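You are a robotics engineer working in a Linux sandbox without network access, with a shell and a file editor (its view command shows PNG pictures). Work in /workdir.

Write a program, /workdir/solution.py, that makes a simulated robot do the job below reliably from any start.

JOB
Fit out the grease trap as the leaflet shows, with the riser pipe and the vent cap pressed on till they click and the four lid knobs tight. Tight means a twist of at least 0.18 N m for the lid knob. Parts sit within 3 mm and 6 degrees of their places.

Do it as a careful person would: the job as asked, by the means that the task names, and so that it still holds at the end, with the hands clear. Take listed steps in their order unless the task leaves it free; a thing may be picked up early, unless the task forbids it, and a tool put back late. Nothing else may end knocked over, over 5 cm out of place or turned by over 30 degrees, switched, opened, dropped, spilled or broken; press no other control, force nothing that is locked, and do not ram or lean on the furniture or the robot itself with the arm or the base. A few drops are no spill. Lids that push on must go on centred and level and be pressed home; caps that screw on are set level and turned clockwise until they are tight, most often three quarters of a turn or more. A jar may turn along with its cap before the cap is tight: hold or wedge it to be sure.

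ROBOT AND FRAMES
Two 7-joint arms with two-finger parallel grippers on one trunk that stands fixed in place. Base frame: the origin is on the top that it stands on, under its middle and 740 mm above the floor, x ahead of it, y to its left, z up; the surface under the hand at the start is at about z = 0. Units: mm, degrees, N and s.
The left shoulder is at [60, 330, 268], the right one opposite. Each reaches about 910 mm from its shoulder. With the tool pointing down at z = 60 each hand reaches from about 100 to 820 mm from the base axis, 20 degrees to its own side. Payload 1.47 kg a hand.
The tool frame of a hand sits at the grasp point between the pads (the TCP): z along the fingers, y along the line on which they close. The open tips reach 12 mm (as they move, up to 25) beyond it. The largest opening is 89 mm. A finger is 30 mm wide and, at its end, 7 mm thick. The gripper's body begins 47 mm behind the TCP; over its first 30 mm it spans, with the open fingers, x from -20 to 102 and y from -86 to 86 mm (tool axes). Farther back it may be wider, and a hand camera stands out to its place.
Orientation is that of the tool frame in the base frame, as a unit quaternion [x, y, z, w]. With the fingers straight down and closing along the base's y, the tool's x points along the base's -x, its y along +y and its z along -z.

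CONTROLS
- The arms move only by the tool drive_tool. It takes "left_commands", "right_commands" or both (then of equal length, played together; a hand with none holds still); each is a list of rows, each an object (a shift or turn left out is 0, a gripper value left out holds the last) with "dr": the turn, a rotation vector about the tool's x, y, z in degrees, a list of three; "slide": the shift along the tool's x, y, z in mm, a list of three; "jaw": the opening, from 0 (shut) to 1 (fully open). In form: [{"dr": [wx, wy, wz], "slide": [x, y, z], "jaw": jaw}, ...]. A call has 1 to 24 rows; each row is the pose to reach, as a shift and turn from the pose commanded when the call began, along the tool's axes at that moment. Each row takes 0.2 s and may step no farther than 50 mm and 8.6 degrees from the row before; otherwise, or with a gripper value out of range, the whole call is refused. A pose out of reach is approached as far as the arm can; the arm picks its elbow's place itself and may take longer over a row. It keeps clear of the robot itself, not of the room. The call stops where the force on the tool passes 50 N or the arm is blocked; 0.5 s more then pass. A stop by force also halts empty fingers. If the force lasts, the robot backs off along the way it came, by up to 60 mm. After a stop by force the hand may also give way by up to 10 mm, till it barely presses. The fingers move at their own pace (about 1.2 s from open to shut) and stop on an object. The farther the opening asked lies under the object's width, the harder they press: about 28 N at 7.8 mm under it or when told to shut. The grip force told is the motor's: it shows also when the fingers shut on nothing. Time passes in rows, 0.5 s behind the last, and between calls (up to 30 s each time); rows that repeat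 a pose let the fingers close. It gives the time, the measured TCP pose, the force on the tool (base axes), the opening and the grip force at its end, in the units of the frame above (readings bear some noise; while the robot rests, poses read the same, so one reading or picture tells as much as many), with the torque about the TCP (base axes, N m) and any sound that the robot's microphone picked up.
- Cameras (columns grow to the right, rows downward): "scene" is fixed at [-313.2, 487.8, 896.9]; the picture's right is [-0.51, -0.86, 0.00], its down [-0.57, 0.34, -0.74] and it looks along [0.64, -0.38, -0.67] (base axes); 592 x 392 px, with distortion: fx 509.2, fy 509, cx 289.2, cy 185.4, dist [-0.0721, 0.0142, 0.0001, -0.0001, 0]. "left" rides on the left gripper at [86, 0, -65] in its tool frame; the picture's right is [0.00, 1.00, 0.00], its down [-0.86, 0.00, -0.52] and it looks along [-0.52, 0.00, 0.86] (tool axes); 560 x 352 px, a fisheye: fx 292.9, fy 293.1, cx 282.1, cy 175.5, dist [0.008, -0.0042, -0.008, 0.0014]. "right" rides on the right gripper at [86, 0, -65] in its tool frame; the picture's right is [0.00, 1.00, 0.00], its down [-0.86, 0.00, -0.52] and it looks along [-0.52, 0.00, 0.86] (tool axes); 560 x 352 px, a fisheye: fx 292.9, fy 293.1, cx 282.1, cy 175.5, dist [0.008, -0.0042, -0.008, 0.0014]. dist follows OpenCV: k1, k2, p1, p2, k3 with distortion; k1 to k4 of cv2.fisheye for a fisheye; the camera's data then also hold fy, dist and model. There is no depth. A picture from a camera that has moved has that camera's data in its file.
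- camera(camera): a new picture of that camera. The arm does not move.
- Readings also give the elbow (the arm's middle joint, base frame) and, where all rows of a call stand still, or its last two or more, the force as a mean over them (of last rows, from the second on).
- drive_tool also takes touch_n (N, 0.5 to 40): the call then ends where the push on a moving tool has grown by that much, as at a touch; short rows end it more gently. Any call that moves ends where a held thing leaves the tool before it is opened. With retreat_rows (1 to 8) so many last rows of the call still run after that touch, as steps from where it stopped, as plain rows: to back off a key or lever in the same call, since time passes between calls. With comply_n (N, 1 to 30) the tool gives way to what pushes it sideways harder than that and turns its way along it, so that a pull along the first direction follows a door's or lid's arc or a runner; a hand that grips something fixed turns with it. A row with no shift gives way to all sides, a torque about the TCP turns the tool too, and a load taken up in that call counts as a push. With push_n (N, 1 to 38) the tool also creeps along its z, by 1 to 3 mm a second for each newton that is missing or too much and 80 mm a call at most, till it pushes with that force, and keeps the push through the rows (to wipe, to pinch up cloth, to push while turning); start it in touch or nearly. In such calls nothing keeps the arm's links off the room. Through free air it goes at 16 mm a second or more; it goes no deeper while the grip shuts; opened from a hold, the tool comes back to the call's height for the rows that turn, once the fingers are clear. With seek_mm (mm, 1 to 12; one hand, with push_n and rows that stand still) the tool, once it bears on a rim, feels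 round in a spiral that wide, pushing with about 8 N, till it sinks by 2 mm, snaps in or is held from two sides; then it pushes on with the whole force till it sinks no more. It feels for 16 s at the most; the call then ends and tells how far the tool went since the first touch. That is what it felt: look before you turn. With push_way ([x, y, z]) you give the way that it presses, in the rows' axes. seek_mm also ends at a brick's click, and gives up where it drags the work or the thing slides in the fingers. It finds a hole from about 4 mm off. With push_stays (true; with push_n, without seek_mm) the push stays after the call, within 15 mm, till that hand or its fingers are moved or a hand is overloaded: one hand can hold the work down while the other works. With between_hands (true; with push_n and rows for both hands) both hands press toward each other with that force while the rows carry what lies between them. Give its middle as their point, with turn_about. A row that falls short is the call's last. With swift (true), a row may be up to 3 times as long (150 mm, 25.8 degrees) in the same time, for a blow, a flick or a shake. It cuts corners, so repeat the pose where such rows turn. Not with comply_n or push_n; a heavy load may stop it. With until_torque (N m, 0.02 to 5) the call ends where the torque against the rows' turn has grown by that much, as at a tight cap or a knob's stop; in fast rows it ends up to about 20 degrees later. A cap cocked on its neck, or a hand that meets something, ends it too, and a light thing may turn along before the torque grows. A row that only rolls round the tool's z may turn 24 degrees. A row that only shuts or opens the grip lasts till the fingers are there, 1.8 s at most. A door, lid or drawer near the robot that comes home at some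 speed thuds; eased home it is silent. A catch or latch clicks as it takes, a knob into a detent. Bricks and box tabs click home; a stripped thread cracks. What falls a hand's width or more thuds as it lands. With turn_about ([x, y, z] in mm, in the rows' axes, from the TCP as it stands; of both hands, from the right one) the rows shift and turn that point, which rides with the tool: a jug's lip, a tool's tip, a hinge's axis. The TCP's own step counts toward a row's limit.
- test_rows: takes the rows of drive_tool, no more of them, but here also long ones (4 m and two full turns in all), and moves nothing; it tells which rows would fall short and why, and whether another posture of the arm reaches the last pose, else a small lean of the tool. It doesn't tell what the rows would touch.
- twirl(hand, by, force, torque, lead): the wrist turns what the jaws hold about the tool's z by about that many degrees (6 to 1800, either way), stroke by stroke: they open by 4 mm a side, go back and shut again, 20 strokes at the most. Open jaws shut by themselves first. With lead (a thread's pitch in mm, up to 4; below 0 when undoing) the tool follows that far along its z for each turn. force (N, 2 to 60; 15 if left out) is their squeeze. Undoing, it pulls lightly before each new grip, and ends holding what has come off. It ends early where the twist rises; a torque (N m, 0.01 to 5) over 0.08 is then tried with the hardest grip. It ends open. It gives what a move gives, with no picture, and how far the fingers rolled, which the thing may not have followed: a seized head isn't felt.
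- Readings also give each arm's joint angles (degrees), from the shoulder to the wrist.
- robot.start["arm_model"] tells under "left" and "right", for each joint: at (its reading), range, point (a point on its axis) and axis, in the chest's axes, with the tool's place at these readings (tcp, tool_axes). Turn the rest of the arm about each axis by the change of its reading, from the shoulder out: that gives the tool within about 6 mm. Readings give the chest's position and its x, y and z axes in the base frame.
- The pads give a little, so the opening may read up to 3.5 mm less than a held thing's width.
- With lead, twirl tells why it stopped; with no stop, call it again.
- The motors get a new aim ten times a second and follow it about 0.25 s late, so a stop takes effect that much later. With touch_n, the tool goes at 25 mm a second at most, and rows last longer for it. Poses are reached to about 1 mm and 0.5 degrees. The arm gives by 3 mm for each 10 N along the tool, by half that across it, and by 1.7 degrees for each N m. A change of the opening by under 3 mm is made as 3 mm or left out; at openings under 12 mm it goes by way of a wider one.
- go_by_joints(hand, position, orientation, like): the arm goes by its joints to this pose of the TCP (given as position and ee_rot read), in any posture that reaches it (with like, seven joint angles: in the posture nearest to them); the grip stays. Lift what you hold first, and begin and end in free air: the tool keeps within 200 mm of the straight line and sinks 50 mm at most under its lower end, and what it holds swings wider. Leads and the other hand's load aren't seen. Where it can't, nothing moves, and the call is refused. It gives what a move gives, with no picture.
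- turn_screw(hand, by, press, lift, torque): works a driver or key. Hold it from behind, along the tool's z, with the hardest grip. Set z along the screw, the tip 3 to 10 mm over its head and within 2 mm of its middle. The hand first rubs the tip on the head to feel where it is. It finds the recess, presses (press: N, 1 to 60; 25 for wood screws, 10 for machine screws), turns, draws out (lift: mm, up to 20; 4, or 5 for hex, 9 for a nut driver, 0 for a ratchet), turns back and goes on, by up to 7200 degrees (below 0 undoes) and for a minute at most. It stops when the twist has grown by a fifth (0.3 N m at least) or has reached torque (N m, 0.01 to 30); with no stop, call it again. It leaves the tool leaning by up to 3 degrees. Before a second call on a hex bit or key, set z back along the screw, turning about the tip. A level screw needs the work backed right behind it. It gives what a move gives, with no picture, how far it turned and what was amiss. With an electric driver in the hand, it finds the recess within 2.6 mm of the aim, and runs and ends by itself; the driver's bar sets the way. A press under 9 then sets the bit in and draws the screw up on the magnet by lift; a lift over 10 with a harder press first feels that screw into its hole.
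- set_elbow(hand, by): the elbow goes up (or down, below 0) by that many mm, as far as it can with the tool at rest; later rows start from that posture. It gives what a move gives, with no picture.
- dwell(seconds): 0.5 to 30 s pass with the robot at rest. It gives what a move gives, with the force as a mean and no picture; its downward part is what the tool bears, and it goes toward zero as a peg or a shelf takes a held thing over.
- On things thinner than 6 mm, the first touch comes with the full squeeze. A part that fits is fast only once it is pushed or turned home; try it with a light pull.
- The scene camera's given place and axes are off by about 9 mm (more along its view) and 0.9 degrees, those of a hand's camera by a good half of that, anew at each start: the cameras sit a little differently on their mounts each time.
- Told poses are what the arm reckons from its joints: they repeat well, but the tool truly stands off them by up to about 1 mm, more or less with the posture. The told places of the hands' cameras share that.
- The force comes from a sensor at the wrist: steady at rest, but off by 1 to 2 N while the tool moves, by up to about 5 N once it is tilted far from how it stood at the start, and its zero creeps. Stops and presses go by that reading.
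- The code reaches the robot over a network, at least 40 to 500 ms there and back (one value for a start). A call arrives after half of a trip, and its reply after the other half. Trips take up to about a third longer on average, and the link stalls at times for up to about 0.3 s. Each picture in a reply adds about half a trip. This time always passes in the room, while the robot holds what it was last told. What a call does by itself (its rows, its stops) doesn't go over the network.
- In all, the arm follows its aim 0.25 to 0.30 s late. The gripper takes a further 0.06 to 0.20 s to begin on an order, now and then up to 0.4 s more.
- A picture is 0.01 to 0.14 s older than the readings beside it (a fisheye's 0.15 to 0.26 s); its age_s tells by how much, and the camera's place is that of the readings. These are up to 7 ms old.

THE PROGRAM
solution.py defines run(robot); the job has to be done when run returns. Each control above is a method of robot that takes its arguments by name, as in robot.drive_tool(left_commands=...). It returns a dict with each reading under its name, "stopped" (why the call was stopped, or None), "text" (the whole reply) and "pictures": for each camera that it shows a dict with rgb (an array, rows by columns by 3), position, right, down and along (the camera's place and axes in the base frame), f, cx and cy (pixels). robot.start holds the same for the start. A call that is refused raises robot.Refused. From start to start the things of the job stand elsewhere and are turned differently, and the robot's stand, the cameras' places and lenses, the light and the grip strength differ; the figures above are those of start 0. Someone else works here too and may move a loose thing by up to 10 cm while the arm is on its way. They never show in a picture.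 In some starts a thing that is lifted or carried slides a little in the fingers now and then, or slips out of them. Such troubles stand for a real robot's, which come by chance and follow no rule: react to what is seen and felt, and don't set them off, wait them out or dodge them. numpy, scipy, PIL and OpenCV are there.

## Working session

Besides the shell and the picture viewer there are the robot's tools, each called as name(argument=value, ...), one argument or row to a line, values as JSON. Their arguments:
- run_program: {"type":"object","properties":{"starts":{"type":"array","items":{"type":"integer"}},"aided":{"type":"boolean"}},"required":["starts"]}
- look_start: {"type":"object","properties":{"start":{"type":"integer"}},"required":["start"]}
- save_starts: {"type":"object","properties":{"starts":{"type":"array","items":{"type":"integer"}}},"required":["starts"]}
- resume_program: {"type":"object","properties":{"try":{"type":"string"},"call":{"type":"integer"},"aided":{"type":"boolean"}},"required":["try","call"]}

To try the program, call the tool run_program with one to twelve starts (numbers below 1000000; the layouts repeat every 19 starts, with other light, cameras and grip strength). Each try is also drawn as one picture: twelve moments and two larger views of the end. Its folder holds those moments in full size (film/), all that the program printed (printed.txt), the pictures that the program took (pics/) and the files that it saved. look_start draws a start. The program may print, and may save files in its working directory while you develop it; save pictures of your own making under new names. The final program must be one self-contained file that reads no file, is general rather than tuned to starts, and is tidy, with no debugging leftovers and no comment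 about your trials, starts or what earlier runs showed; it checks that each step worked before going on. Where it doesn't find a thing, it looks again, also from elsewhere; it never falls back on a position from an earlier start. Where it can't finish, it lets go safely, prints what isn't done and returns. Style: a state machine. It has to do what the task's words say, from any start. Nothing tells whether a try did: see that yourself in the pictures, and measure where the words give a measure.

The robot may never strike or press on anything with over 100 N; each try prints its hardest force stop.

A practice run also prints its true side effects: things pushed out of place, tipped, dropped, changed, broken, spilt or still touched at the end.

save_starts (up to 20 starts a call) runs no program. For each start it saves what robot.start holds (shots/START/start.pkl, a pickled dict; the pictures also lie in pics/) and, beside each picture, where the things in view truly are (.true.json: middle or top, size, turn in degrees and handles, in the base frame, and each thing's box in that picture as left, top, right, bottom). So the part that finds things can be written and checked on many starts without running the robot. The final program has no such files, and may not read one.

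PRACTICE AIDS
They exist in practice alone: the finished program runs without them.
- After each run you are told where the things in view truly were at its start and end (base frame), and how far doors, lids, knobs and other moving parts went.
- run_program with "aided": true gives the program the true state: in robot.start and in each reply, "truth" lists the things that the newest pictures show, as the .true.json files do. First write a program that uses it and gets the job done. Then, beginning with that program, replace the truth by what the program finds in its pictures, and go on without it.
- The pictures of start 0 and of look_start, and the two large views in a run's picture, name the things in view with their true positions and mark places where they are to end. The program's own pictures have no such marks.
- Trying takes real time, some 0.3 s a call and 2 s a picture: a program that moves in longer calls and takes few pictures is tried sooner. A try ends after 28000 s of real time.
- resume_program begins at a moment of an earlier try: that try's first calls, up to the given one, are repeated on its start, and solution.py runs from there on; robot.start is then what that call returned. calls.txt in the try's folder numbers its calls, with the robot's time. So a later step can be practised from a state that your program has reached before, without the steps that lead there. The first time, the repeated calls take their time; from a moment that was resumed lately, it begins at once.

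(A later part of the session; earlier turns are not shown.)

```bash
cd /workdir && cat src/f_parts.py src/h_scene.py src/i_hand.py
```

```text
# ---------------------------------------------------------------------------
# The parts of the grease trap
# ---------------------------------------------------------------------------

FLOOR, RIM = 11.3, 118.0                    # heights in the tank, whose x runs from inlet to outlet
STUDS = [(100, 85), (-100, -85), (100, -85), (-100, 85)]
STUD_TOP = 134.0
STUB_X, STUB_TOP = 90.0, 68.5
SLOT_X = {"inlet baffle": -45.0, "outlet baffle": 50.0}
BASKET_X = -86.0
LID_THICKNESS = 3.0
VENT_X, VENT_TOP = 90.0, 17.5


def frame_of(outer, inner, z):
    """Four boxes that make a rectangular frame."""
    return ([box(outer[0], (s * inner[1], s * outer[1]), z) for s in (-1, 1)]
            + [box((s * inner[0], s * outer[0]), outer[1], z) for s in (-1, 1)])


def tank_model():
    studs = [cylinder(2.7, (RIM, STUD_TOP), x, y) for x, y in STUDS]
    solids = (frame_of((135, 96), (122, 72), (RIM - 3, RIM)) + frame_of((125, 75), (122, 72), (0, RIM)) + studs
              + [box(124, 74, (0, FLOOR)), cylinder(14, (50, STUB_TOP), STUB_X), cylinder(18, (FLOOR, 54), STUB_X),
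                 rod((-155, 0, 85), (-124, 0, 85), 20), rod((124, 0, 36), (155, 0, 36), 20)])
    edges = [rectangle(135, 95.8, RIM), rectangle(121.9, 71.9, RIM), ring(11.7, STUB_TOP, STUB_X)]
    bands = [(apply(shift(x, 0, z) @ turn(y=90), ring(21, 0)[:, :3]), colour)
             for x, z, colour in ((-146, 85, "red"), (146, 36, "blue"))]
    return Model("tank", solids, np.vstack(edges), studs, bands)


def lid_model():
    bar = box(44, 5.5, (29.5, 39))
    solids = [box(135, 96, (0, LID_THICKNESS)), bar, cylinder(11, (0, VENT_TOP - 1), VENT_X)]
    solids += [cylinder(4, (0, 30), x) for x in (-38, 38)]
    edges = [rectangle(134.7, 95.8, LID_THICKNESS), wireframe(bar), ring(8.1, VENT_TOP, VENT_X, count=24)]
    edges += [ring(3.5, LID_THICKNESS, x, y, 12) for x, y in STUDS]
    return Model("lid", solids, np.vstack(edges), marks=[(ring(3.5, VENT_TOP, VENT_X, count=12)[:, :3], "dark")])


def closed_tank_model():
    tank, lid = tank_model(), lid_model()
    on_rim = shift(z=RIM)
    edges = placed(on_rim, lid.edges[:-12 * len(STUDS)])
    tips = [ring(2.7, STUD_TOP, x, y, 10) for x, y in STUDS]
    return Model("closed tank", tank.solids + moved(lid.solids, on_rim), np.vstack([edges, *tips]), tank.barrels, tank.marks)


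def baffle_model(name, height):
    grip, plate = box(5.7, 27.2, (height - 16, height)), box(1.5, 70.7, (0, height - 16))
    corners = [line((-0.8, y, z), (0.8, y, z), 0.2) for y in (-70.7, 70.7) for z in (0, height - 16)]
    ends = [line((-4, y, z), (4, y, z), 1) for y in (-27.2, 27.2) for z in (height - 16, height)]
    return Model(name, [grip, plate], np.vstack([wireframe(grip, 2.5), wireframe(plate, 5), *corners, *ends]), painted=1)


def basket_model():
    bar = box(5.8, 62.7, (93, 101))
    solids = frame_of((33, 63), (30, 60), (0, 70)) + [box(33, 63, (0, 3)), bar]
    solids += [box(5.8, (s * 60, s * 63), (70, 95)) for s in (-1, 1)]
    edges = [wireframe(box(33, 63, (0, 70)), 4), rectangle(29.8, 59.8, 70), rectangle(5.7, 62.5, 101, 3)]
    return Model("basket", solids, np.vstack(edges))


def riser_model():
    barrels = [cylinder(18.7, (16, 52)), cylinder(19.7, (0, 16))]
    edges = [ring(18.7, 52), ring(15, 52), ring(19.7, 0), ring(15.5, 0)]
    return Model("riser", barrels, np.vstack(edges), barrels)


def knob_model():
    barrels = [cylinder(14.3, (8.5, 20)), cylinder(7.2, (0, 8.5))]
    edges = [ring(14.3, 20), ring(14.3, 8.5), ring(7.2, 0, count=16), ring(5.3, 20, count=24)]
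    return Model("knob", barrels, np.vstack(edges), barrels)


def cap_model():
    barrel = cylinder(14.9, (0, 16))
    return Model("cap", [barrel, cylinder(7, (16, 18.5))], np.vstack([ring(14.9, 16), ring(14.9, 0), ring(11.5, 0)]), [barrel])


def leaflet_model():
    """The leaflet's stand; its origin is the middle of the front foot, and it leans back along x."""
    lean = turn(y=28)
    solids = [box((0, 3), 210, (0, 300)).moved(lean), box((20, 193), 210, (0, 35)), box((70, 193), 210, (0, 130)),
              box((110, 170), 210, (0, 205))]
    edges = [line((0, -210, 0.5), (0, 210, 0.5), 6)] + [line((0, y, 0), (0, y, 300), 6) for y in (-210, 210)]
    return Model("leaflet", solids, placed(lean, np.vstack(edges)))


MODELS = {model.name: model for model in (
    tank_model(), closed_tank_model(), lid_model(), baffle_model("inlet baffle", 102),
    baffle_model("outlet baffle", 98), basket_model(), riser_model(), knob_model(), cap_model(), leaflet_model())}


ROUND = 24
SLIGHT = (0, -15, 15, -30, 30)
STEEP = (-45, -60, -75, -90, 45, 60, 75, 90)
ACROSS = (-75, -90, -105, -120, 75, 90, 105, 120)


@dataclass(eq=False)
class Grip:
    """A way to hold a part: the tool's pose in the part's frame."""
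    tool: np.ndarray
    width: float
    lean: float
    cost: float


def grips(height, bite, width, leans, yaws=(0,), corner=0.0, aside=(0,), cost=0.0):
    """Grips about the point at that height on the part's axis, with the finger tips bite mm beyond it.

    A leaning hand holds up to corner mm nearer to its fingers' lower edge, to keep that off the ground."""
    found = []
    for lean, yaw, x in itertools.product(leans, yaws, aside):
        offset = shift(x=x - corner * np.sin(np.radians(lean)), z=bite - tip_depth(width))
        found.append(Grip(tool_pose((0, 0, height), yaw, lean) @ offset, width, lean, cost + abs(lean) / 10 + abs(x) / 4))
    return found


def bar_grips(height, width, yaws):
    """Grips on a handle: a deep one holds best, a shallow one needs less room."""
    return grips(height, 20, width, SLIGHT[:1], yaws) + grips(height, 8, width, SLIGHT, yaws, cost=1.5)


def baffle_grips(height):
    """Grips on the handle's faces and, for a baffle that has fallen over, on its ends or its edges."""
    found = bar_grips(height, 12, (90,)) + grips(height, 5, 54, SLIGHT, cost=6) + side_grips(height, 16, -1.2, (0, -24, 24))
    for leans, bite, corner, cost in (((-45, -52), 2.2, -16.5, 4), ((-60,), 3, -15, 4), ((45,), 2.2, -17.5, 8), ((60,), 3, -15, 8),
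                                      ((-90, 90), 3.5, 9.5, 0), ((-120, 120), 3, 15, 0), ((-135, 135), 2.2, 17.5, 0)):
        found += grips(height, bite, 54, leans, corner=corner, cost=cost)
    return found


def side_grips(height, width, bite, aside=(0,)):
    """Grips that close along the axis of a part that lies, about the point at that height on it."""
    return [Grip(shift(z=height) @ turn(y=90) @ turn(z=yaw) @ shift(x=x, z=bite - tip_depth(width)), width, 90, 10 + abs(x) / 5)
            for yaw, x in itertools.product((90, -90), aside)]


@dataclass
class Part:
    """How a part is held and where it goes."""
    seats: list                     # its poses in the tank's frame
    entry: float                    # how high above its seat it first meets the trap
    slack: float                    # how high above its seat it may come to rest before it is fastened
    symmetry: int                   # how many turns about its z count as the same
    grips: list
    rests: list                     # groups of attitudes in which it can be set down, the most useful first
    most_lean: float = 90           # of a grip that takes it to its seat
    releases: tuple = (0,)          # how high above its seat it may be let go, to slide home in its guides


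STANDING = [np.eye(4)]
UPRIGHT = turned(np.eye(4), 4, 180)

PARTS = {
    "riser": Part([shift(STUB_X, 0, 54)], STUB_TOP - 54, 12.5, ROUND,
                  grips(40, 20, 37, SLIGHT[:1]) + grips(40, 10, 37, SLIGHT, cost=1.5) + grips(35, 7, 37, STEEP)
                  + grips(42, 5, 37, ACROSS, cost=2) + grips(14, 5, 39, ACROSS, cost=2) + grips(10, 8, 39, (180,))
                  + grips(54, 5, 37, ACROSS + (-60, 60), cost=5) + grips(-2, 5, 39, ACROSS + (-135, 135), cost=5)
                  + side_grips(26, 52, 8, (0, -10, 10)), [STANDING, turned(on_side(52, 19.7), 4)], most_lean=15),
    "inlet baffle": Part([shift(SLOT_X["inlet baffle"], 0, FLOOR)], RIM - FLOOR, 2.5, 2, baffle_grips(94),
                         [turned(on_side(102, 4, 87.2), 8)], 60, (0, 15, 30)),
    "outlet baffle": Part([shift(SLOT_X["outlet baffle"], 0, FLOOR)], RIM - FLOOR, 2.5, 2, baffle_grips(90),
                          [turned(on_side(98, 4, 87.1), 8)], 60, (0, 15, 30)),
    "basket": Part([shift(BASKET_X, 0, FLOOR)], RIM - FLOOR, 2.5, 2, bar_grips(97, 12, (90,)) + side_grips(97, 8, 7),
                   [UPRIGHT, turned(on_side(101, 33), 8)], most_lean=30),
    "lid": Part([shift(z=RIM)], STUD_TOP - RIM, 2.5, 1, bar_grips(34, 11, (0, 180)), [UPRIGHT]),
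    "knob": Part([shift(x, y, RIM + LID_THICKNESS) for x, y in STUDS], STUD_TOP - RIM - LID_THICKNESS, 7.0, ROUND,
                 grips(14, 9, 27, SLIGHT[:1]) + grips(14, 5, 27, SLIGHT[1:] + STEEP, corner=5)
                 + grips(14, 4, 27, SLIGHT[:3], aside=(-7, 7))
                 + grips(14, 3, 27, (30, 38, -52, -60, 60) + ACROSS, cost=2) + grips(14, 3, 27, (180,)) + side_grips(10, 20, 5, (0, -8, 8)),
                 [STANDING, turned(on_side(20, 14.3), 4)]),
    "cap": Part([shift(VENT_X, 0, RIM + 6)], VENT_TOP - 6, 5.0, ROUND,
                grips(10, 6, 30, SLIGHT[:1]) + grips(10, 4, 30, SLIGHT[1:] + STEEP, corner=5) + grips(9, 3, 30, ACROSS + (180,), cost=2)
                + side_grips(9.25, 18.5, 5, (0, -8, 8)), [STANDING, turned(on_side(18.5, 14.9), 4)]),
}


# ---------------------------------------------------------------------------
# What is known of the table
# ---------------------------------------------------------------------------

BOARD_TOP = 8.0
STAND = ([cylinder(radius, z, 60, y) for y in (-330, 330) for radius, z in ((50, (0, 330)), (64, (0, 12)))]
         + [cylinder(48, (0, 85)), box((-100, 75), 30, (80, 110)), cylinder(17, (0, 900), -42)])
STOCK = {"tank": 1, "lid": 1, "leaflet": 1, "inlet baffle": 1, "outlet baffle": 1, "basket": 1, "riser": 1, "knob": 4, "cap": 1}


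@dataclass(eq=False)
class Thing:
    model: Model
    pose: np.ndarray = None         # None while its place isn't known
    seat: np.ndarray = None         # its pose in the tank's frame, once it is in its place
    done: bool = False
    certainty: float = 0.0          # the evidence that it lies that way round and not the other
    lost: bool = False              # it has fallen, and its pose only tells where to look first

    @property
    def name(self):
        return self.model.name

    @property
    def part(self):
        return PARTS[self.name]

    @property
    def colour(self):
        return SIGNS[self.name][0].colour

    @property
    def centre(self):
        return apply(self.pose, self.model.middle)

    @property
    def solids(self):
        return moved(self.model.solids, self.pose)


def patches(mask, least_area, top):
    """Boxes of the given height over the larger patches of an overhead mask."""
    labels, count = ndimage.label(ndimage.binary_opening(mask, iterations=2))
    grid, found = plane_grid(0, CELL), []
    for label in range(1, count + 1):
        cells = grid[labels == label][:, :2]
        if len(cells) * CELL ** 2 > least_area:
            (x, y), (length, width), yaw = cv2.minAreaRect(cells.astype(np.float32))
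            found.append(box(length / 2 + CELL / 2, width / 2 + CELL / 2, (0, top)).moved(flat(x, y, 0, yaw)))
    return found


class Scene:
    def __init__(self):
        self.things = [Thing(MODELS[name]) for name, count in STOCK.items() for _ in range(count)]
        self.tank = self.things[0]
        self.boards, self.racks = [], []
        self.clutter = [box((-60, 720), 960, (0, 135)), box((470, 720), 960, (0, 275))]     # until the table is surveyed
        self.table = self.bare = np.zeros(plane_grid(0, CELL).shape[:2], bool)

    def named(self, name):
        return [thing for thing in self.things if thing.name == name]

    def solids(self, without=()):
        known = [thing for thing in self.things if thing.pose is not None and thing not in without]
        return STAND + self.racks + [solid for thing in known for solid in thing.solids]

    def obstacles(self, without=()):
        return self.solids(without) + self.clutter

    def ground(self, point):
        on_board = any(board.distance(np.r_[point[:2], 1]) < 0 for board in self.boards)
        return BOARD_TOP if on_board else 0.0

    def close_tank(self):
        """From here on the tank, its lid and what is under the lid count as one thing."""
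        self.tank.model = MODELS["closed tank"]
        self.things = [thing for thing in self.things if thing.seat is None]

    def put(self, thing, T):
        """Notes a thing's pose; what sits in the tank goes with the tank."""
        thing.pose = T
        for other in self.things if thing is self.tank else ():
            if other.seat is not None:
                other.pose = T @ other.seat

    def neighbours(self, thing):
        """The loose parts around a thing, the nearest first."""
        apart = {other: clearance(apply(other.pose, other.model.skin), thing.solids, 140) for other in self.things
                 if other is not thing and other.name in PARTS and other.pose is not None and other.seat is None}
        return sorted((other for other in apart if apart[other] < 140), key=apart.get)

    def free_seats(self, thing):
        taken = [other.seat[:2, 3] for other in self.named(thing.name) if other.seat is not None and other is not thing]
        return [seat for seat in thing.part.seats if all(np.linalg.norm(seat[:2, 3] - xy) > 20 for xy in taken)]

    def map_table(self, views):
        """Finds the table's extent, its bare wood, the green boards and any cloth on it."""
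        masks = [view.clear_pixels(STAND) for view in views]
        grid = plane_grid(0, CELL)
        share, seen = overhead(views, masks, ["wood", "green", "orange"], 0)
        evidence = (share - 0.45) * seen
        across = best_run(evidence[(grid[:, 0, 0] > -30) & (grid[:, 0, 0] < 220)].sum(axis=0))
        self.table = np.zeros(share.shape, bool)
        self.table[best_run(evidence[:, across].sum(axis=1)), across] = True
        shares = {colour: cv2.blur(overhead(views, masks, [colour], z)[0], (3, 3)) * self.table
                  for colour, z in (("wood", 0), ("green", BOARD_TOP), ("orange", 30))}
        self.bare = shares["wood"] > 0.35
        self.boards = patches(shares["green"] > 0.4, 3000, BOARD_TOP)
        self.clutter = patches(shares["orange"] > 0.4, 2500, 90)

    def free_spots(self, thing, count=30):
        """Places on bare wood with room around the thing; the roomy, near ones far from the table's edge come first."""
        grid = plane_grid(0, CELL)[::4, ::4]
        room = (ndimage.distance_transform_edt(self.bare) * CELL)[::4, ::4] + 30
        for solid in self.obstacles([thing]) + self.boards:
            room = np.minimum(room, np.min([solid.distance(grid + z * UP) for z in (4, 60, 115)], axis=0))
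        size = thing.model.radius
        inland = ndimage.distance_transform_edt(np.pad(self.table, 1))[1:-1:4, 1:-1:4] * CELL
        worth = np.minimum(room - size, 90) + 0.3 * np.minimum(inland, 280) - 0.08 * np.linalg.norm(grid - thing.centre, axis=-1)
        worth[(room < size + 10) | (inland < max(110, size + 30)) | (grid[..., 0] < 130)] = -np.inf
        spots = []
        while len(spots) < count and np.isfinite(worth.max()):
            spots.append(grid[np.unravel_index(worth.argmax(), worth.shape)])
            worth[np.linalg.norm(grid - spots[-1], axis=-1) < 70] = -np.inf
        return spots


# ---------------------------------------------------------------------------
# Driving one hand
# ---------------------------------------------------------------------------

OUT_OF_REACH = "the pose is out of reach"


class Setback(Exception):
    """A step went wrong in a way that a fresh look and a new plan may mend."""


class TankMoved(Setback):
    """The tank has to be found anew."""


class Hand:
    def __init__(self, robot, name):
        self.robot, self.name = robot, name
        self.arm = Arm(robot.start, name)
        self.camera = Camera(robot.start["pictures"][name])
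        self.parked = False
        self.load = None            # the thing in the fingers
        self.load_pose = None       # its pose in the tool's frame
        self.clicks = 0             # how many clicks its calls have heard
        self.read(robot.start)
        self.aim = self.tool        # the pose last commanded, from which rows count
        self.arrival = self.tool    # the pose in free air from which it went down

    def read(self, reply):
        def reading(key):
            return np.array(reply[f"{self.name}_{key}"], float)

        self.tool = pose(reading("position"), Rotation.from_quat(reading("ee_rot")).as_matrix())
        self.joints, self.opening = reading("joint angles"), float(reading("opening"))
        self.force, self.moment = reading("ft_force"), reading("moment")
        self.stopped = reply.get("stopped") or ""
        self.clicks += any(sound in str(reply.get("heard")) for sound in ("snap", "click"))

    @property
    def load_solids(self):
        return moved(self.load.model.solids, self.load_pose) if self.load else []

    def skin(self, step):
        return hand_skin(self.opening, step, (self.load.model, self.load_pose) if self.load else None)

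    def drive(self, rows, **options):
        self.read(self.robot.drive_tool(**{f"{self.name}_commands": rows}, **options))
        if self.stopped or "push_n" in options:
            self.aim = self.tool
        else:
            self.aim = self.aim @ twist([*rows[-1].get("slide", (0, 0, 0)), *rows[-1].get("dr", (0, 0, 0))])

    def move(self, goal, step=35.0, **options):
        """Goes straight to goal; tells whether it got there."""
        for _ in range(2):
            start = self.aim
            slide, dr = (inv(start) @ goal)[:3, 3], rotvec(inv(start) @ goal)
            count = int(np.clip(np.ceil(max(np.linalg.norm(slide) / step, np.linalg.norm(dr) / 6)), 1, 24))
            self.drive([{"slide": list(slide * k / count), "dr": list(dr * k / count)} for k in range(1, count + 1)], **options)
            if self.stopped:
                share = np.clip((inv(start) @ self.tool)[:3, 3] @ slide / (slide @ slide + 1e-9), 0, 1)
                on_line = start @ twist(share * np.r_[slide, dr])
                self.aim = on_line if self.is_at(on_line) else self.tool
                return False
            if self.is_at(goal):
                return True
            self.aim = self.tool
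        self.stopped = OUT_OF_REACH
        return False

    def is_at(self, T):
        return np.linalg.norm(self.tool[:3, 3] - T[:3, 3]) < 2.5

    def push_down(self, force, rows=5, way=(0, 0, 0), **options):
        """Presses downward for so many rows, and meanwhile goes along way."""
        slides = np.linspace(np.zeros(3), np.dot(way, self.aim[:3, :3]), rows + 1)[1:]
        self.drive([{"slide": list(slide)} for slide in slides], push_n=force, push_way=list(-self.aim[2, :3]), **options)

    def swing(self, goal, posture):
        self.read(self.robot.go_by_joints(hand=self.name, position=list(goal[:3, 3]), like=list(posture),
                                          orientation=list(Rotation.from_matrix(goal[:3, :3]).as_quat())))
        self.aim = self.arrival = self.tool if self.stopped else goal

    def rise(self):
        """Goes straight up to the height at which it arrived, or as near to it as the arm can."""
        height = self.arrival[2, 3] - self.aim[2, 3]
        if height > 3 and not self.move(raised(self.aim, height)):
            if self.stopped != OUT_OF_REACH:
                raise Setback(f"the {self.name} hand was stopped on its way up: {self.stopped}")
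            self.arrival = self.tool

    def twirl(self, **options):
        """Tells whether the turning ended at the twist asked for."""
        self.read(self.robot.twirl(hand=self.name, **options))
        self.aim = self.tool
        return "torque" in self.stopped

    def open_to(self, opening):
        if abs(opening - self.opening) > 1.5 or opening == 0:
            self.drive([{"jaw": float(np.clip(opening / FULL_OPENING, 0, 1))}])

    def rest(self):
        self.read(self.robot.dwell(seconds=0.5))

    def look(self):
        self.rest()
        rgb = self.robot.camera(camera=self.name)["pictures"][self.name]["rgb"]
        return View(self.camera, rgb, self.tool, self.opening, self.load_solids)
```

```bash
cd /workdir && cat src/j_plan.py src/k_move.py
```

```text
# ---------------------------------------------------------------------------
# Planning: grips, vantage points and routes that keep clear
# ---------------------------------------------------------------------------

CRUISE = (185.0, 160.0, 142.0)      # heights at which the hand's or its load's lowest point travels
LINK_RADIUS = 56.0
LEAST_GAP = 2.5
MOST_STRAIN = 6.5
PICK_MARGINS, PLACE_MARGINS = (19, 9), (11, 7)      # how much wider than a part the fingers open, the best choice first
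# The room that the robot keeps free around its own stand.
KEPT_FREE = [cylinder(64, (0, 230), 60, y) for y in (-330, 330)] + [cylinder(63, (0, 100)), box((-115, 90), 45, (65, 125))]


@lru_cache(maxsize=None)
def gripper_skin(opening, step):
    return skin(fingers(opening) + PALM, step)


def hand_skin(opening, step, load=None):
    """Points on the gripper and on its load, a pair of a model and its pose in the tool's frame."""
    points = gripper_skin(round(opening), step)
    return points if load is None else np.vstack([points, apply(load[1], load[0].skin)])


def lowest(tool, points):
    return (points @ tool[2, :3]).min() + tool[2, 3]


def backed(tool):
    """Where the fingers come straight down to; unless they close level, they go on from there along their length."""
    return tool @ shift(z=-25 * (abs(tool[2, 1]) > 0.3))


def forearm(joint_points):
    """Points along the arm from the elbow to the flange."""
    elbow, wrist, flange = (joint_points[..., k, :] for k in (3, 4, 6))
    return np.concatenate([np.linspace(elbow, wrist, 7), np.linspace(wrist, flange, 4)])


@dataclass
class Reach:
    """A tool pose near the work, with the pose straight above it at which the hand arrives."""
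    tool: np.ndarray
    above: np.ndarray
    posture: np.ndarray
    opening: float
    cost: float


@dataclass
class Transfer:
    thing: Thing
    hand: "Hand"
    grip: Grip
    pick: Reach
    place: Reach
    seat: np.ndarray = None         # None where the part is only set down, to be taken anew
    release: float = 0.0

    @property
    def goal(self):
        return self.place.tool @ inv(self.grip.tool)

    @property
    def cost(self):
        return self.grip.cost + self.pick.cost + self.place.cost + 0.5 * self.hand.parked


class Planner:
    def __init__(self, scene, hands):
        self.scene, self.hands = scene, hands
        self.refused = []           # pairs of a hand and a pose that it would not go to

    def obstacles(self, hand, without=(), idle_parked=True):
        other, = (other for other in self.hands if other is not hand)
        q = REST if idle_parked else other.joints
        tool, points, _ = (values[0] for values in other.arm.forward(q))
        links = [rod(points[a], points[b], LINK_RADIUS + 12) for a, b in ((0, 3), (3, 4))]
        links += [rod(points[4], apply(tool, (0, 0, 25)), 110), cylinder(LINK_RADIUS + 12, (170, 420), *points[0, :2])]
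        return self.scene.obstacles(without) + KEPT_FREE + links

    def was_refused(self, hand, T):
        near = [other for who, other in self.refused if who is hand and np.linalg.norm(T[:3, 3] - other[:3, 3]) < 50]
        return len(near) > 2 or any(np.linalg.norm(rotvec(inv(T) @ other)) < 35 for other in near)

    def posture(self, hand, q, poses, obstacles):
        """The posture in which the arm ends when it goes from q through the poses, and the strain on the way."""
        path = [q]
        for T in poses:
            (q,), (reached,) = hand.arm.solve(T, q)
            if not reached or not hand.arm.allowed(q):
                return None, np.inf
            path.append(q)
        links = forearm(hand.arm.forward(np.array(path))[1])
        if min(clearance(links, obstacles, 99), links[..., 2].min()) < LINK_RADIUS + 8:
            return None, np.inf
        return q, max(hand.arm.strain(step) for step in path)

    def gap(self, tool, openings, obstacles):
        """The gripper's least distance from the obstacles on its way straight down to tool."""
        points = apply(tool, np.vstack([hand_skin(opening, 8) for opening in openings]))
        is_tip = (points - tool[:3, 3]) @ tool[:3, 2] > -20
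        tips, body = (min(part[:, 2].min(), clearance(part, self.scene.boards, 30)) for part in (points[is_tip], points[~is_tip]))
        gap = min(clearance(points, obstacles, 20), 3 * tips - 1.5, body - 4)
        if gap > 0:
            coarse = apply(tool, hand_skin(openings[0], 16))
            ways = np.unique([np.zeros(3), (backed(tool) - tool)[:3, 3]], axis=0)
            gap = clearance(np.array([coarse + way + z * UP for way in ways for z in (25, 55, 95, 140)]), obstacles, gap)
        return gap

    def best_reach(self, hand, tools, openings, obstacles, load=None):
        """The easiest of the tool poses to come straight down to, or None.

        openings lists the choices, the best first, as pairs of the opening on the way and the one that holds."""
        options = []
        for tool in tools:
            wrist = apply(tool, (0, 0, -246)) - hand.arm.shoulder
            if tool[2, 2] > 0.1 or np.linalg.norm(wrist) > 730:
                continue
            for rank, choice in enumerate(openings):
                gap = self.gap(tool, choice, obstacles)
                if gap > LEAST_GAP:
                    twisted = abs(wrap(bearing(tool) - heading(wrist)))
                    x, y, _ = apply(tool, NOMINAL_MOUNT[:3, 3])
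                    crowded = ramp(np.hypot(x - hand.arm.shoulder[0], abs(y) - abs(hand.arm.shoulder[1])), 220, 140)
                    options.append((2 * rank + 14 / gap + 8 * abs(tool[2, 1]) + 3 * crowded, twisted / 200, tool, choice))
                    break
        found = []
        for cost, twisted, tool, choice in sorted(options, key=lambda option: option[0] + option[1]):
            if len(found) > 5 or any(reach.cost < cost + twisted + 0.3 for reach in found):
                break
            bottom = lowest(tool, hand_skin(choice[1], 16, load))
            heights = [raised(tool, max(cruise - bottom, 45)) for cruise in CRUISE]
            for low in hand.arm.postures(tool)[:3]:
                for level, above in enumerate(heights):
                    posture, strain = self.posture(hand, low, [above], obstacles)
                    if strain < MOST_STRAIN and not self.was_refused(hand, above):
                        found.append(Reach(tool, above, posture, choice[0], cost + twisted + strain + level))
                        break
        return min(found, key=lambda reach: reach.cost, default=None)

    def hold(self, hand, thing, grip, poses, margins):
        """The best reach that holds the thing by grip at one of the poses, or None."""
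        count = thing.part.symmetry
        tools = [levelled(thing, T) @ turn(z=360 * k / count) @ grip.tool for T in poses for k in range(count)]
        tools = [tool for tool in tools if abs(tool[2, 1]) < 0.3 or count != ROUND]
        return self.best_reach(hand, tools, [(grip.width + margin, grip.width) for margin in margins],
                               self.obstacles(hand, [thing]), (thing.model, inv(grip.tool)))

    def transfer(self, thing, start, goals, leans=180, picks=None):
        """The easiest way for one hand to bring the thing from start to one of the goals, or None."""
        picks = {} if picks is None else picks
        best = None
        for grip in sorted(thing.part.grips, key=lambda grip: grip.cost):
            if best and best.cost < grip.cost + 2.5:
                break
            if abs(grip.lean) > leans or not any(abs(wrap(tilt(goal) + sign * grip.lean)) <= 95 for goal in goals for sign in (-1, 1)):
                continue
            for hand in self.hands:
                if (hand, grip) not in picks:
                    picks[hand, grip] = self.hold(hand, thing, grip, [start], PICK_MARGINS)
                place = picks[hand, grip] and self.hold(hand, thing, grip, goals, PLACE_MARGINS)
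                if place:
                    option = Transfer(thing, hand, grip, picks[hand, grip], place)
                    best = option if best is None or option.cost < best.cost else best
        return best

    def to_seat(self, thing, plan_for):
        """The first transfer that plan_for gives for the thing's free seats, with the seat noted, or None."""
        tank, seats = self.scene.tank.pose, self.scene.free_seats(thing)
        for release in thing.part.releases:
            plan = plan_for([tank @ raised(seat, thing.part.slack / 2 + release) for seat in seats])
            if plan:
                seat = min(seats, key=lambda seat: np.linalg.norm((tank @ seat - plan.goal)[:3, 3]))
                return replace(plan, seat=seat, release=release)
        return None

    def onward(self, plan, to_seat):
        """The plan made anew for the load as it now sits in the fingers: to a seat, a free spot, or back."""
        hand, thing = plan.hand, plan.thing
        grip = replace(plan.grip, tool=inv(hand.load_pose))

        def plan_for(goals):
            place = self.hold(hand, thing, grip, goals, PLACE_MARGINS)
            return place and Transfer(thing, hand, grip, plan.pick, place)

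        return (to_seat and self.to_seat(thing, plan_for)
                or plan_for([pose(spot) @ rest for spot in self.scene.free_spots(thing, 6) for rest in thing.part.rests[0]])
                or plan_for([plan.pick.tool @ inv(plan.grip.tool)]))

    def direct(self, thing, start):
        picks = {}
        return self.to_seat(thing, lambda seats: self.transfer(thing, start, seats, thing.part.most_lean, picks))

    def aside(self, thing, away_from=None):
        """A transfer to a free spot from which the thing can go on, or None."""
        picks, rests = {}, thing.part.rests
        spots = [pose(spot) for spot in self.scene.free_spots(thing)
                 if away_from is None or np.linalg.norm(spot - away_from.centre) > thing.model.radius + 200]
        for attitudes in rests:
            plans = []
            for spot, attitude in itertools.product(spots, attitudes):
                goal = spot @ attitude
                plan = self.transfer(thing, thing.pose, [goal], picks=picks)
                if plan and (away_from or self.direct(thing, goal)
                             or attitudes is not rests[0] and self.transfer(thing, goal, [spot @ rests[0][0]])):
                    plans.append(plan)
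                if len(plans) == 3:
                    break
            if plans:
                return min(plans, key=lambda plan: plan.cost)
        return None

    def next_transfer(self, thing):
        return self.direct(thing, thing.pose) or self.aside(thing)

    def in_the_way(self, thing, plan_for):
        """A loose part that has to go before plan_for finds a plan for the thing, or None."""
        poses = {other: other.pose for other in sorted(self.scene.neighbours(thing), key=lambda other: other.name in SLOT_X)}
        try:
            for other in poses:
                other.pose = None
                if plan_for(thing):
                    return other
            return None
        finally:
            for other, T in poses.items():
                other.pose = T

    def way_out(self, hand):
        """The least shift that brings the load out from under whatever overhangs it."""
        load, solids = apply(hand.aim @ hand.load_pose, hand.load.model.skin), self.scene.solids([hand.load])
        points = apply(hand.aim, hand.skin(12)) + 10 * UP
        for way in np.vstack([np.zeros(3)] + [ring(radius, 0, count=16)[:, :3] for radius in (20, 40, 70)]):
            if not any(solid.hides(load + way + 30 * UP, load[0] + 1e5 * UP, 3 if way.any() else -1.5).any() for solid in solids):
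                if not way.any() or clearance(np.array([points + way / 2, points + way]), solids) > 0:
                    return way
        return np.zeros(3)

    def nudge(self, thing):
        """A hand, a reach that sets its shut fingers on the thing, and a way to drag it into the open; or None."""
        small = self.scene.named("knob") + self.scene.named("cap")
        solids, middle = self.scene.solids([thing, *small]), thing.model.middle
        body, handle = apply(thing.pose, thing.model.skin), apply(thing.pose, thing.model.paint)
        ways = [way for way in ring(45, 0, count=16)[:, :3]
                if clearance(np.array([body + way / 2, body + way]), solids + self.scene.boards) > -1]
        room = [clearance(np.array([handle + way + z * UP for z in (5, 60, 100)]), solids + KEPT_FREE, 150) for way in ways]
        points = apply(thing.pose, [middle + (0, y, z * middle[2]) for z in (0, -0.6, 0.6)
                                    for y in ((0,) if thing.part.symmetry == ROUND else (0, -40, 40))])
        points[:, 2] = body[:, 2].max() + 1
        tools = [tool_pose(point, yaw, lean) @ shift(x=-13 * np.sign(lean), z=-tip_depth(0))
                 for point, yaw, lean in itertools.product(points, range(0, 360, 30), (0, -30, 30))]
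        for way, hand in itertools.product([ways[k] for k in np.argsort(room)[:-5:-1]], self.hands):
            obstacles = self.obstacles(hand, [thing])
            reach = self.best_reach(hand, tools, [(0, 0)], obstacles + moved(obstacles, pose(-way)))
            if reach:
                return hand, reach, way
        return None

    def from_above(self, thing, point, openings):
        """A hand and a reach that bring the finger tips straight down on a point of a seated thing."""
        tip = apply(thing.pose, point) + tip_depth(openings[1]) * UP
        tools = [tool_pose(tip, bearing(self.scene.tank.pose) + yaw) for yaw in range(0, 360, 15)]
        options = [(hand, self.best_reach(hand, tools, [openings], self.obstacles(hand, [thing]))) for hand in self.hands]
        return min((option for option in options if option[1]), default=(None, None),
                   key=lambda option: option[1].cost + 1.5 * option[0].parked)

    def vantages(self, thing, hands, count, farther=0.0):
        """One of the hands, and poses for it with their postures, that show the thing well from several sides."""
        others, choices = self.scene.solids([thing]), []
        for hand in hands:
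            points, obstacles = hand.skin(16), self.obstacles(hand)
            options = []
            for yaw, pitch in itertools.product(range(0, 360, 30), (0, 18, -18)):
                tool = tool_pose((0, 0, 0), yaw, pitch)
                eye = tool @ hand.camera.mount
                way = eye[:3, :3] @ unit((0, -0.12, 1))
                needed = (CRUISE[-1] + 8 - lowest(tool, points) + eye[2, 3] - thing.centre[2]) / -way[2]
                tool[:3, 3] = thing.centre - way * (max(needed, 130 + 1.1 * thing.model.radius) + farther) - eye[:3, 3]
                if np.linalg.norm(apply(tool, (0, 0, -246)) - hand.arm.shoulder) < 720 and not self.was_refused(hand, tool):
                    view = View(hand.camera, None, tool, hand.opening)
                    worth = view_worth(thing.model, thing.pose, view, others)
                    options.append((worth * (1 if pitch == 0 else 0.8), tool, view.eye[:3, 3]))
            chosen = []
            for worth, tool, eye in sorted(options, key=lambda option: -option[0]):
                if worth == 0 or len(chosen) == count:
                    break
                if all(angle_between(eye - thing.centre, other[3] - thing.centre) > 33 for other in chosen):
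                    if clearance(apply(tool, points), obstacles, 30) > 25:
                        chosen += [(worth, tool, q, eye) for q in hand.arm.postures(tool)[:1]
                                   if self.posture(hand, q, [], obstacles)[1] < 2.5]
            choices.append((sum(option[0] for option in chosen) * (0.8 if hand.parked else 1), hand, chosen))
        _, hand, chosen = max(choices, key=lambda choice: choice[0])
        return hand, [option[1:3] for option in chosen]

    def routes(self, hand, goal):
        """Lists of postures that lead to the posture goal with the arm, the hand and its load clear."""
        obstacles = self.obstacles(hand, [hand.load], idle_parked=False)
        points = hand.skin(24)

        def room(postures):
            tools, joints, _ = hand.arm.forward(postures)
            least = clearance(forearm(joints), obstacles, LINK_RADIUS + 30) - LINK_RADIUS
            for tool in tools:
                least = min(clearance(apply(tool, points), obstacles, least), lowest(tool, points) - CRUISE[-1] + 30)
            return least

        def is_clear(a, b):
            path = np.linspace(a, b, int(np.abs(b - a).max() / 3) + 2)
            return bool(room(path[::5]) > needed and room(path) > needed)

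        start = hand.joints
        needed = min(22, room([start]) - 4, room([goal]) - 4)
        if is_clear(start, goal):
            yield [goal]
        vias = hand.arm.waypoints(start, goal)
        height = hand.arm.forward(vias)[0][:, 2, 3] * bool(hand.load)
        onward, outward = [], []
        for via in vias[np.argsort(np.abs(vias - start).sum(axis=1) + np.abs(vias - goal).sum(axis=1) + height)]:
            if room([via]) > needed:
                reached, leads_on = is_clear(start, via), is_clear(via, goal)
                if reached and leads_on:
                    yield [via, goal]
                outward += [via] * reached
                onward += [via] * leads_on
        for first, second in itertools.product(outward[:20], onward[:20]):
            if is_clear(first, second):
                yield [first, second, goal]


def levelled(thing, T):
    """A round thing's pose, rolled about its axis so that its y is level."""
    if thing.part.symmetry != ROUND or abs(T[2, 2]) > 0.999:
        return T
    y = unit(np.cross(UP, T[:3, 2]))
    return pose(T[:3, 3], np.column_stack([np.cross(y, T[:3, 2]), y, T[:3, 2]]))


class Mover:
    """Takes the hands through free air; only one is out at a time."""

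    def __init__(self, planner):
        self.planner, self.hands = planner, planner.hands

    def go(self, hand, goal, posture):
        for other in self.hands:
            if other is not hand:
                self.park(other)
        hand.parked = False
        self.travel(hand, goal, posture)

    def park(self, hand):
        if not hand.parked:
            self.travel(hand, hand.arm.rest_pose, REST)
            hand.parked = True

    def travel(self, hand, goal, posture):
        """Goes by the joints, and by another route where the robot refuses one."""
        hand.rise()
        for attempt in range(3):
            route = next(itertools.islice(self.planner.routes(hand, posture), attempt, None), None)
            if route and self.follow(hand, route, goal):
                return
        self.planner.refused.append((hand, goal))
        raise Setback(f"there is no clear way for the {hand.name} hand")

    @staticmethod
    def follow(hand, route, goal):
        legs = [q for a, b in zip([hand.joints, *route], route) for q in hand.arm.legs(a, b)]
        for q in legs:
            try:
                hand.swing(goal if q is legs[-1] else hand.arm.forward(q)[0][0], q)
            except hand.robot.Refused:
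                trace('refused', hand, (hand.joints.round(), np.round(q)))
                return False
            if hand.stopped:
                raise Setback(f"the {hand.name} hand was stopped on its way: {hand.stopped}")
        return True
```

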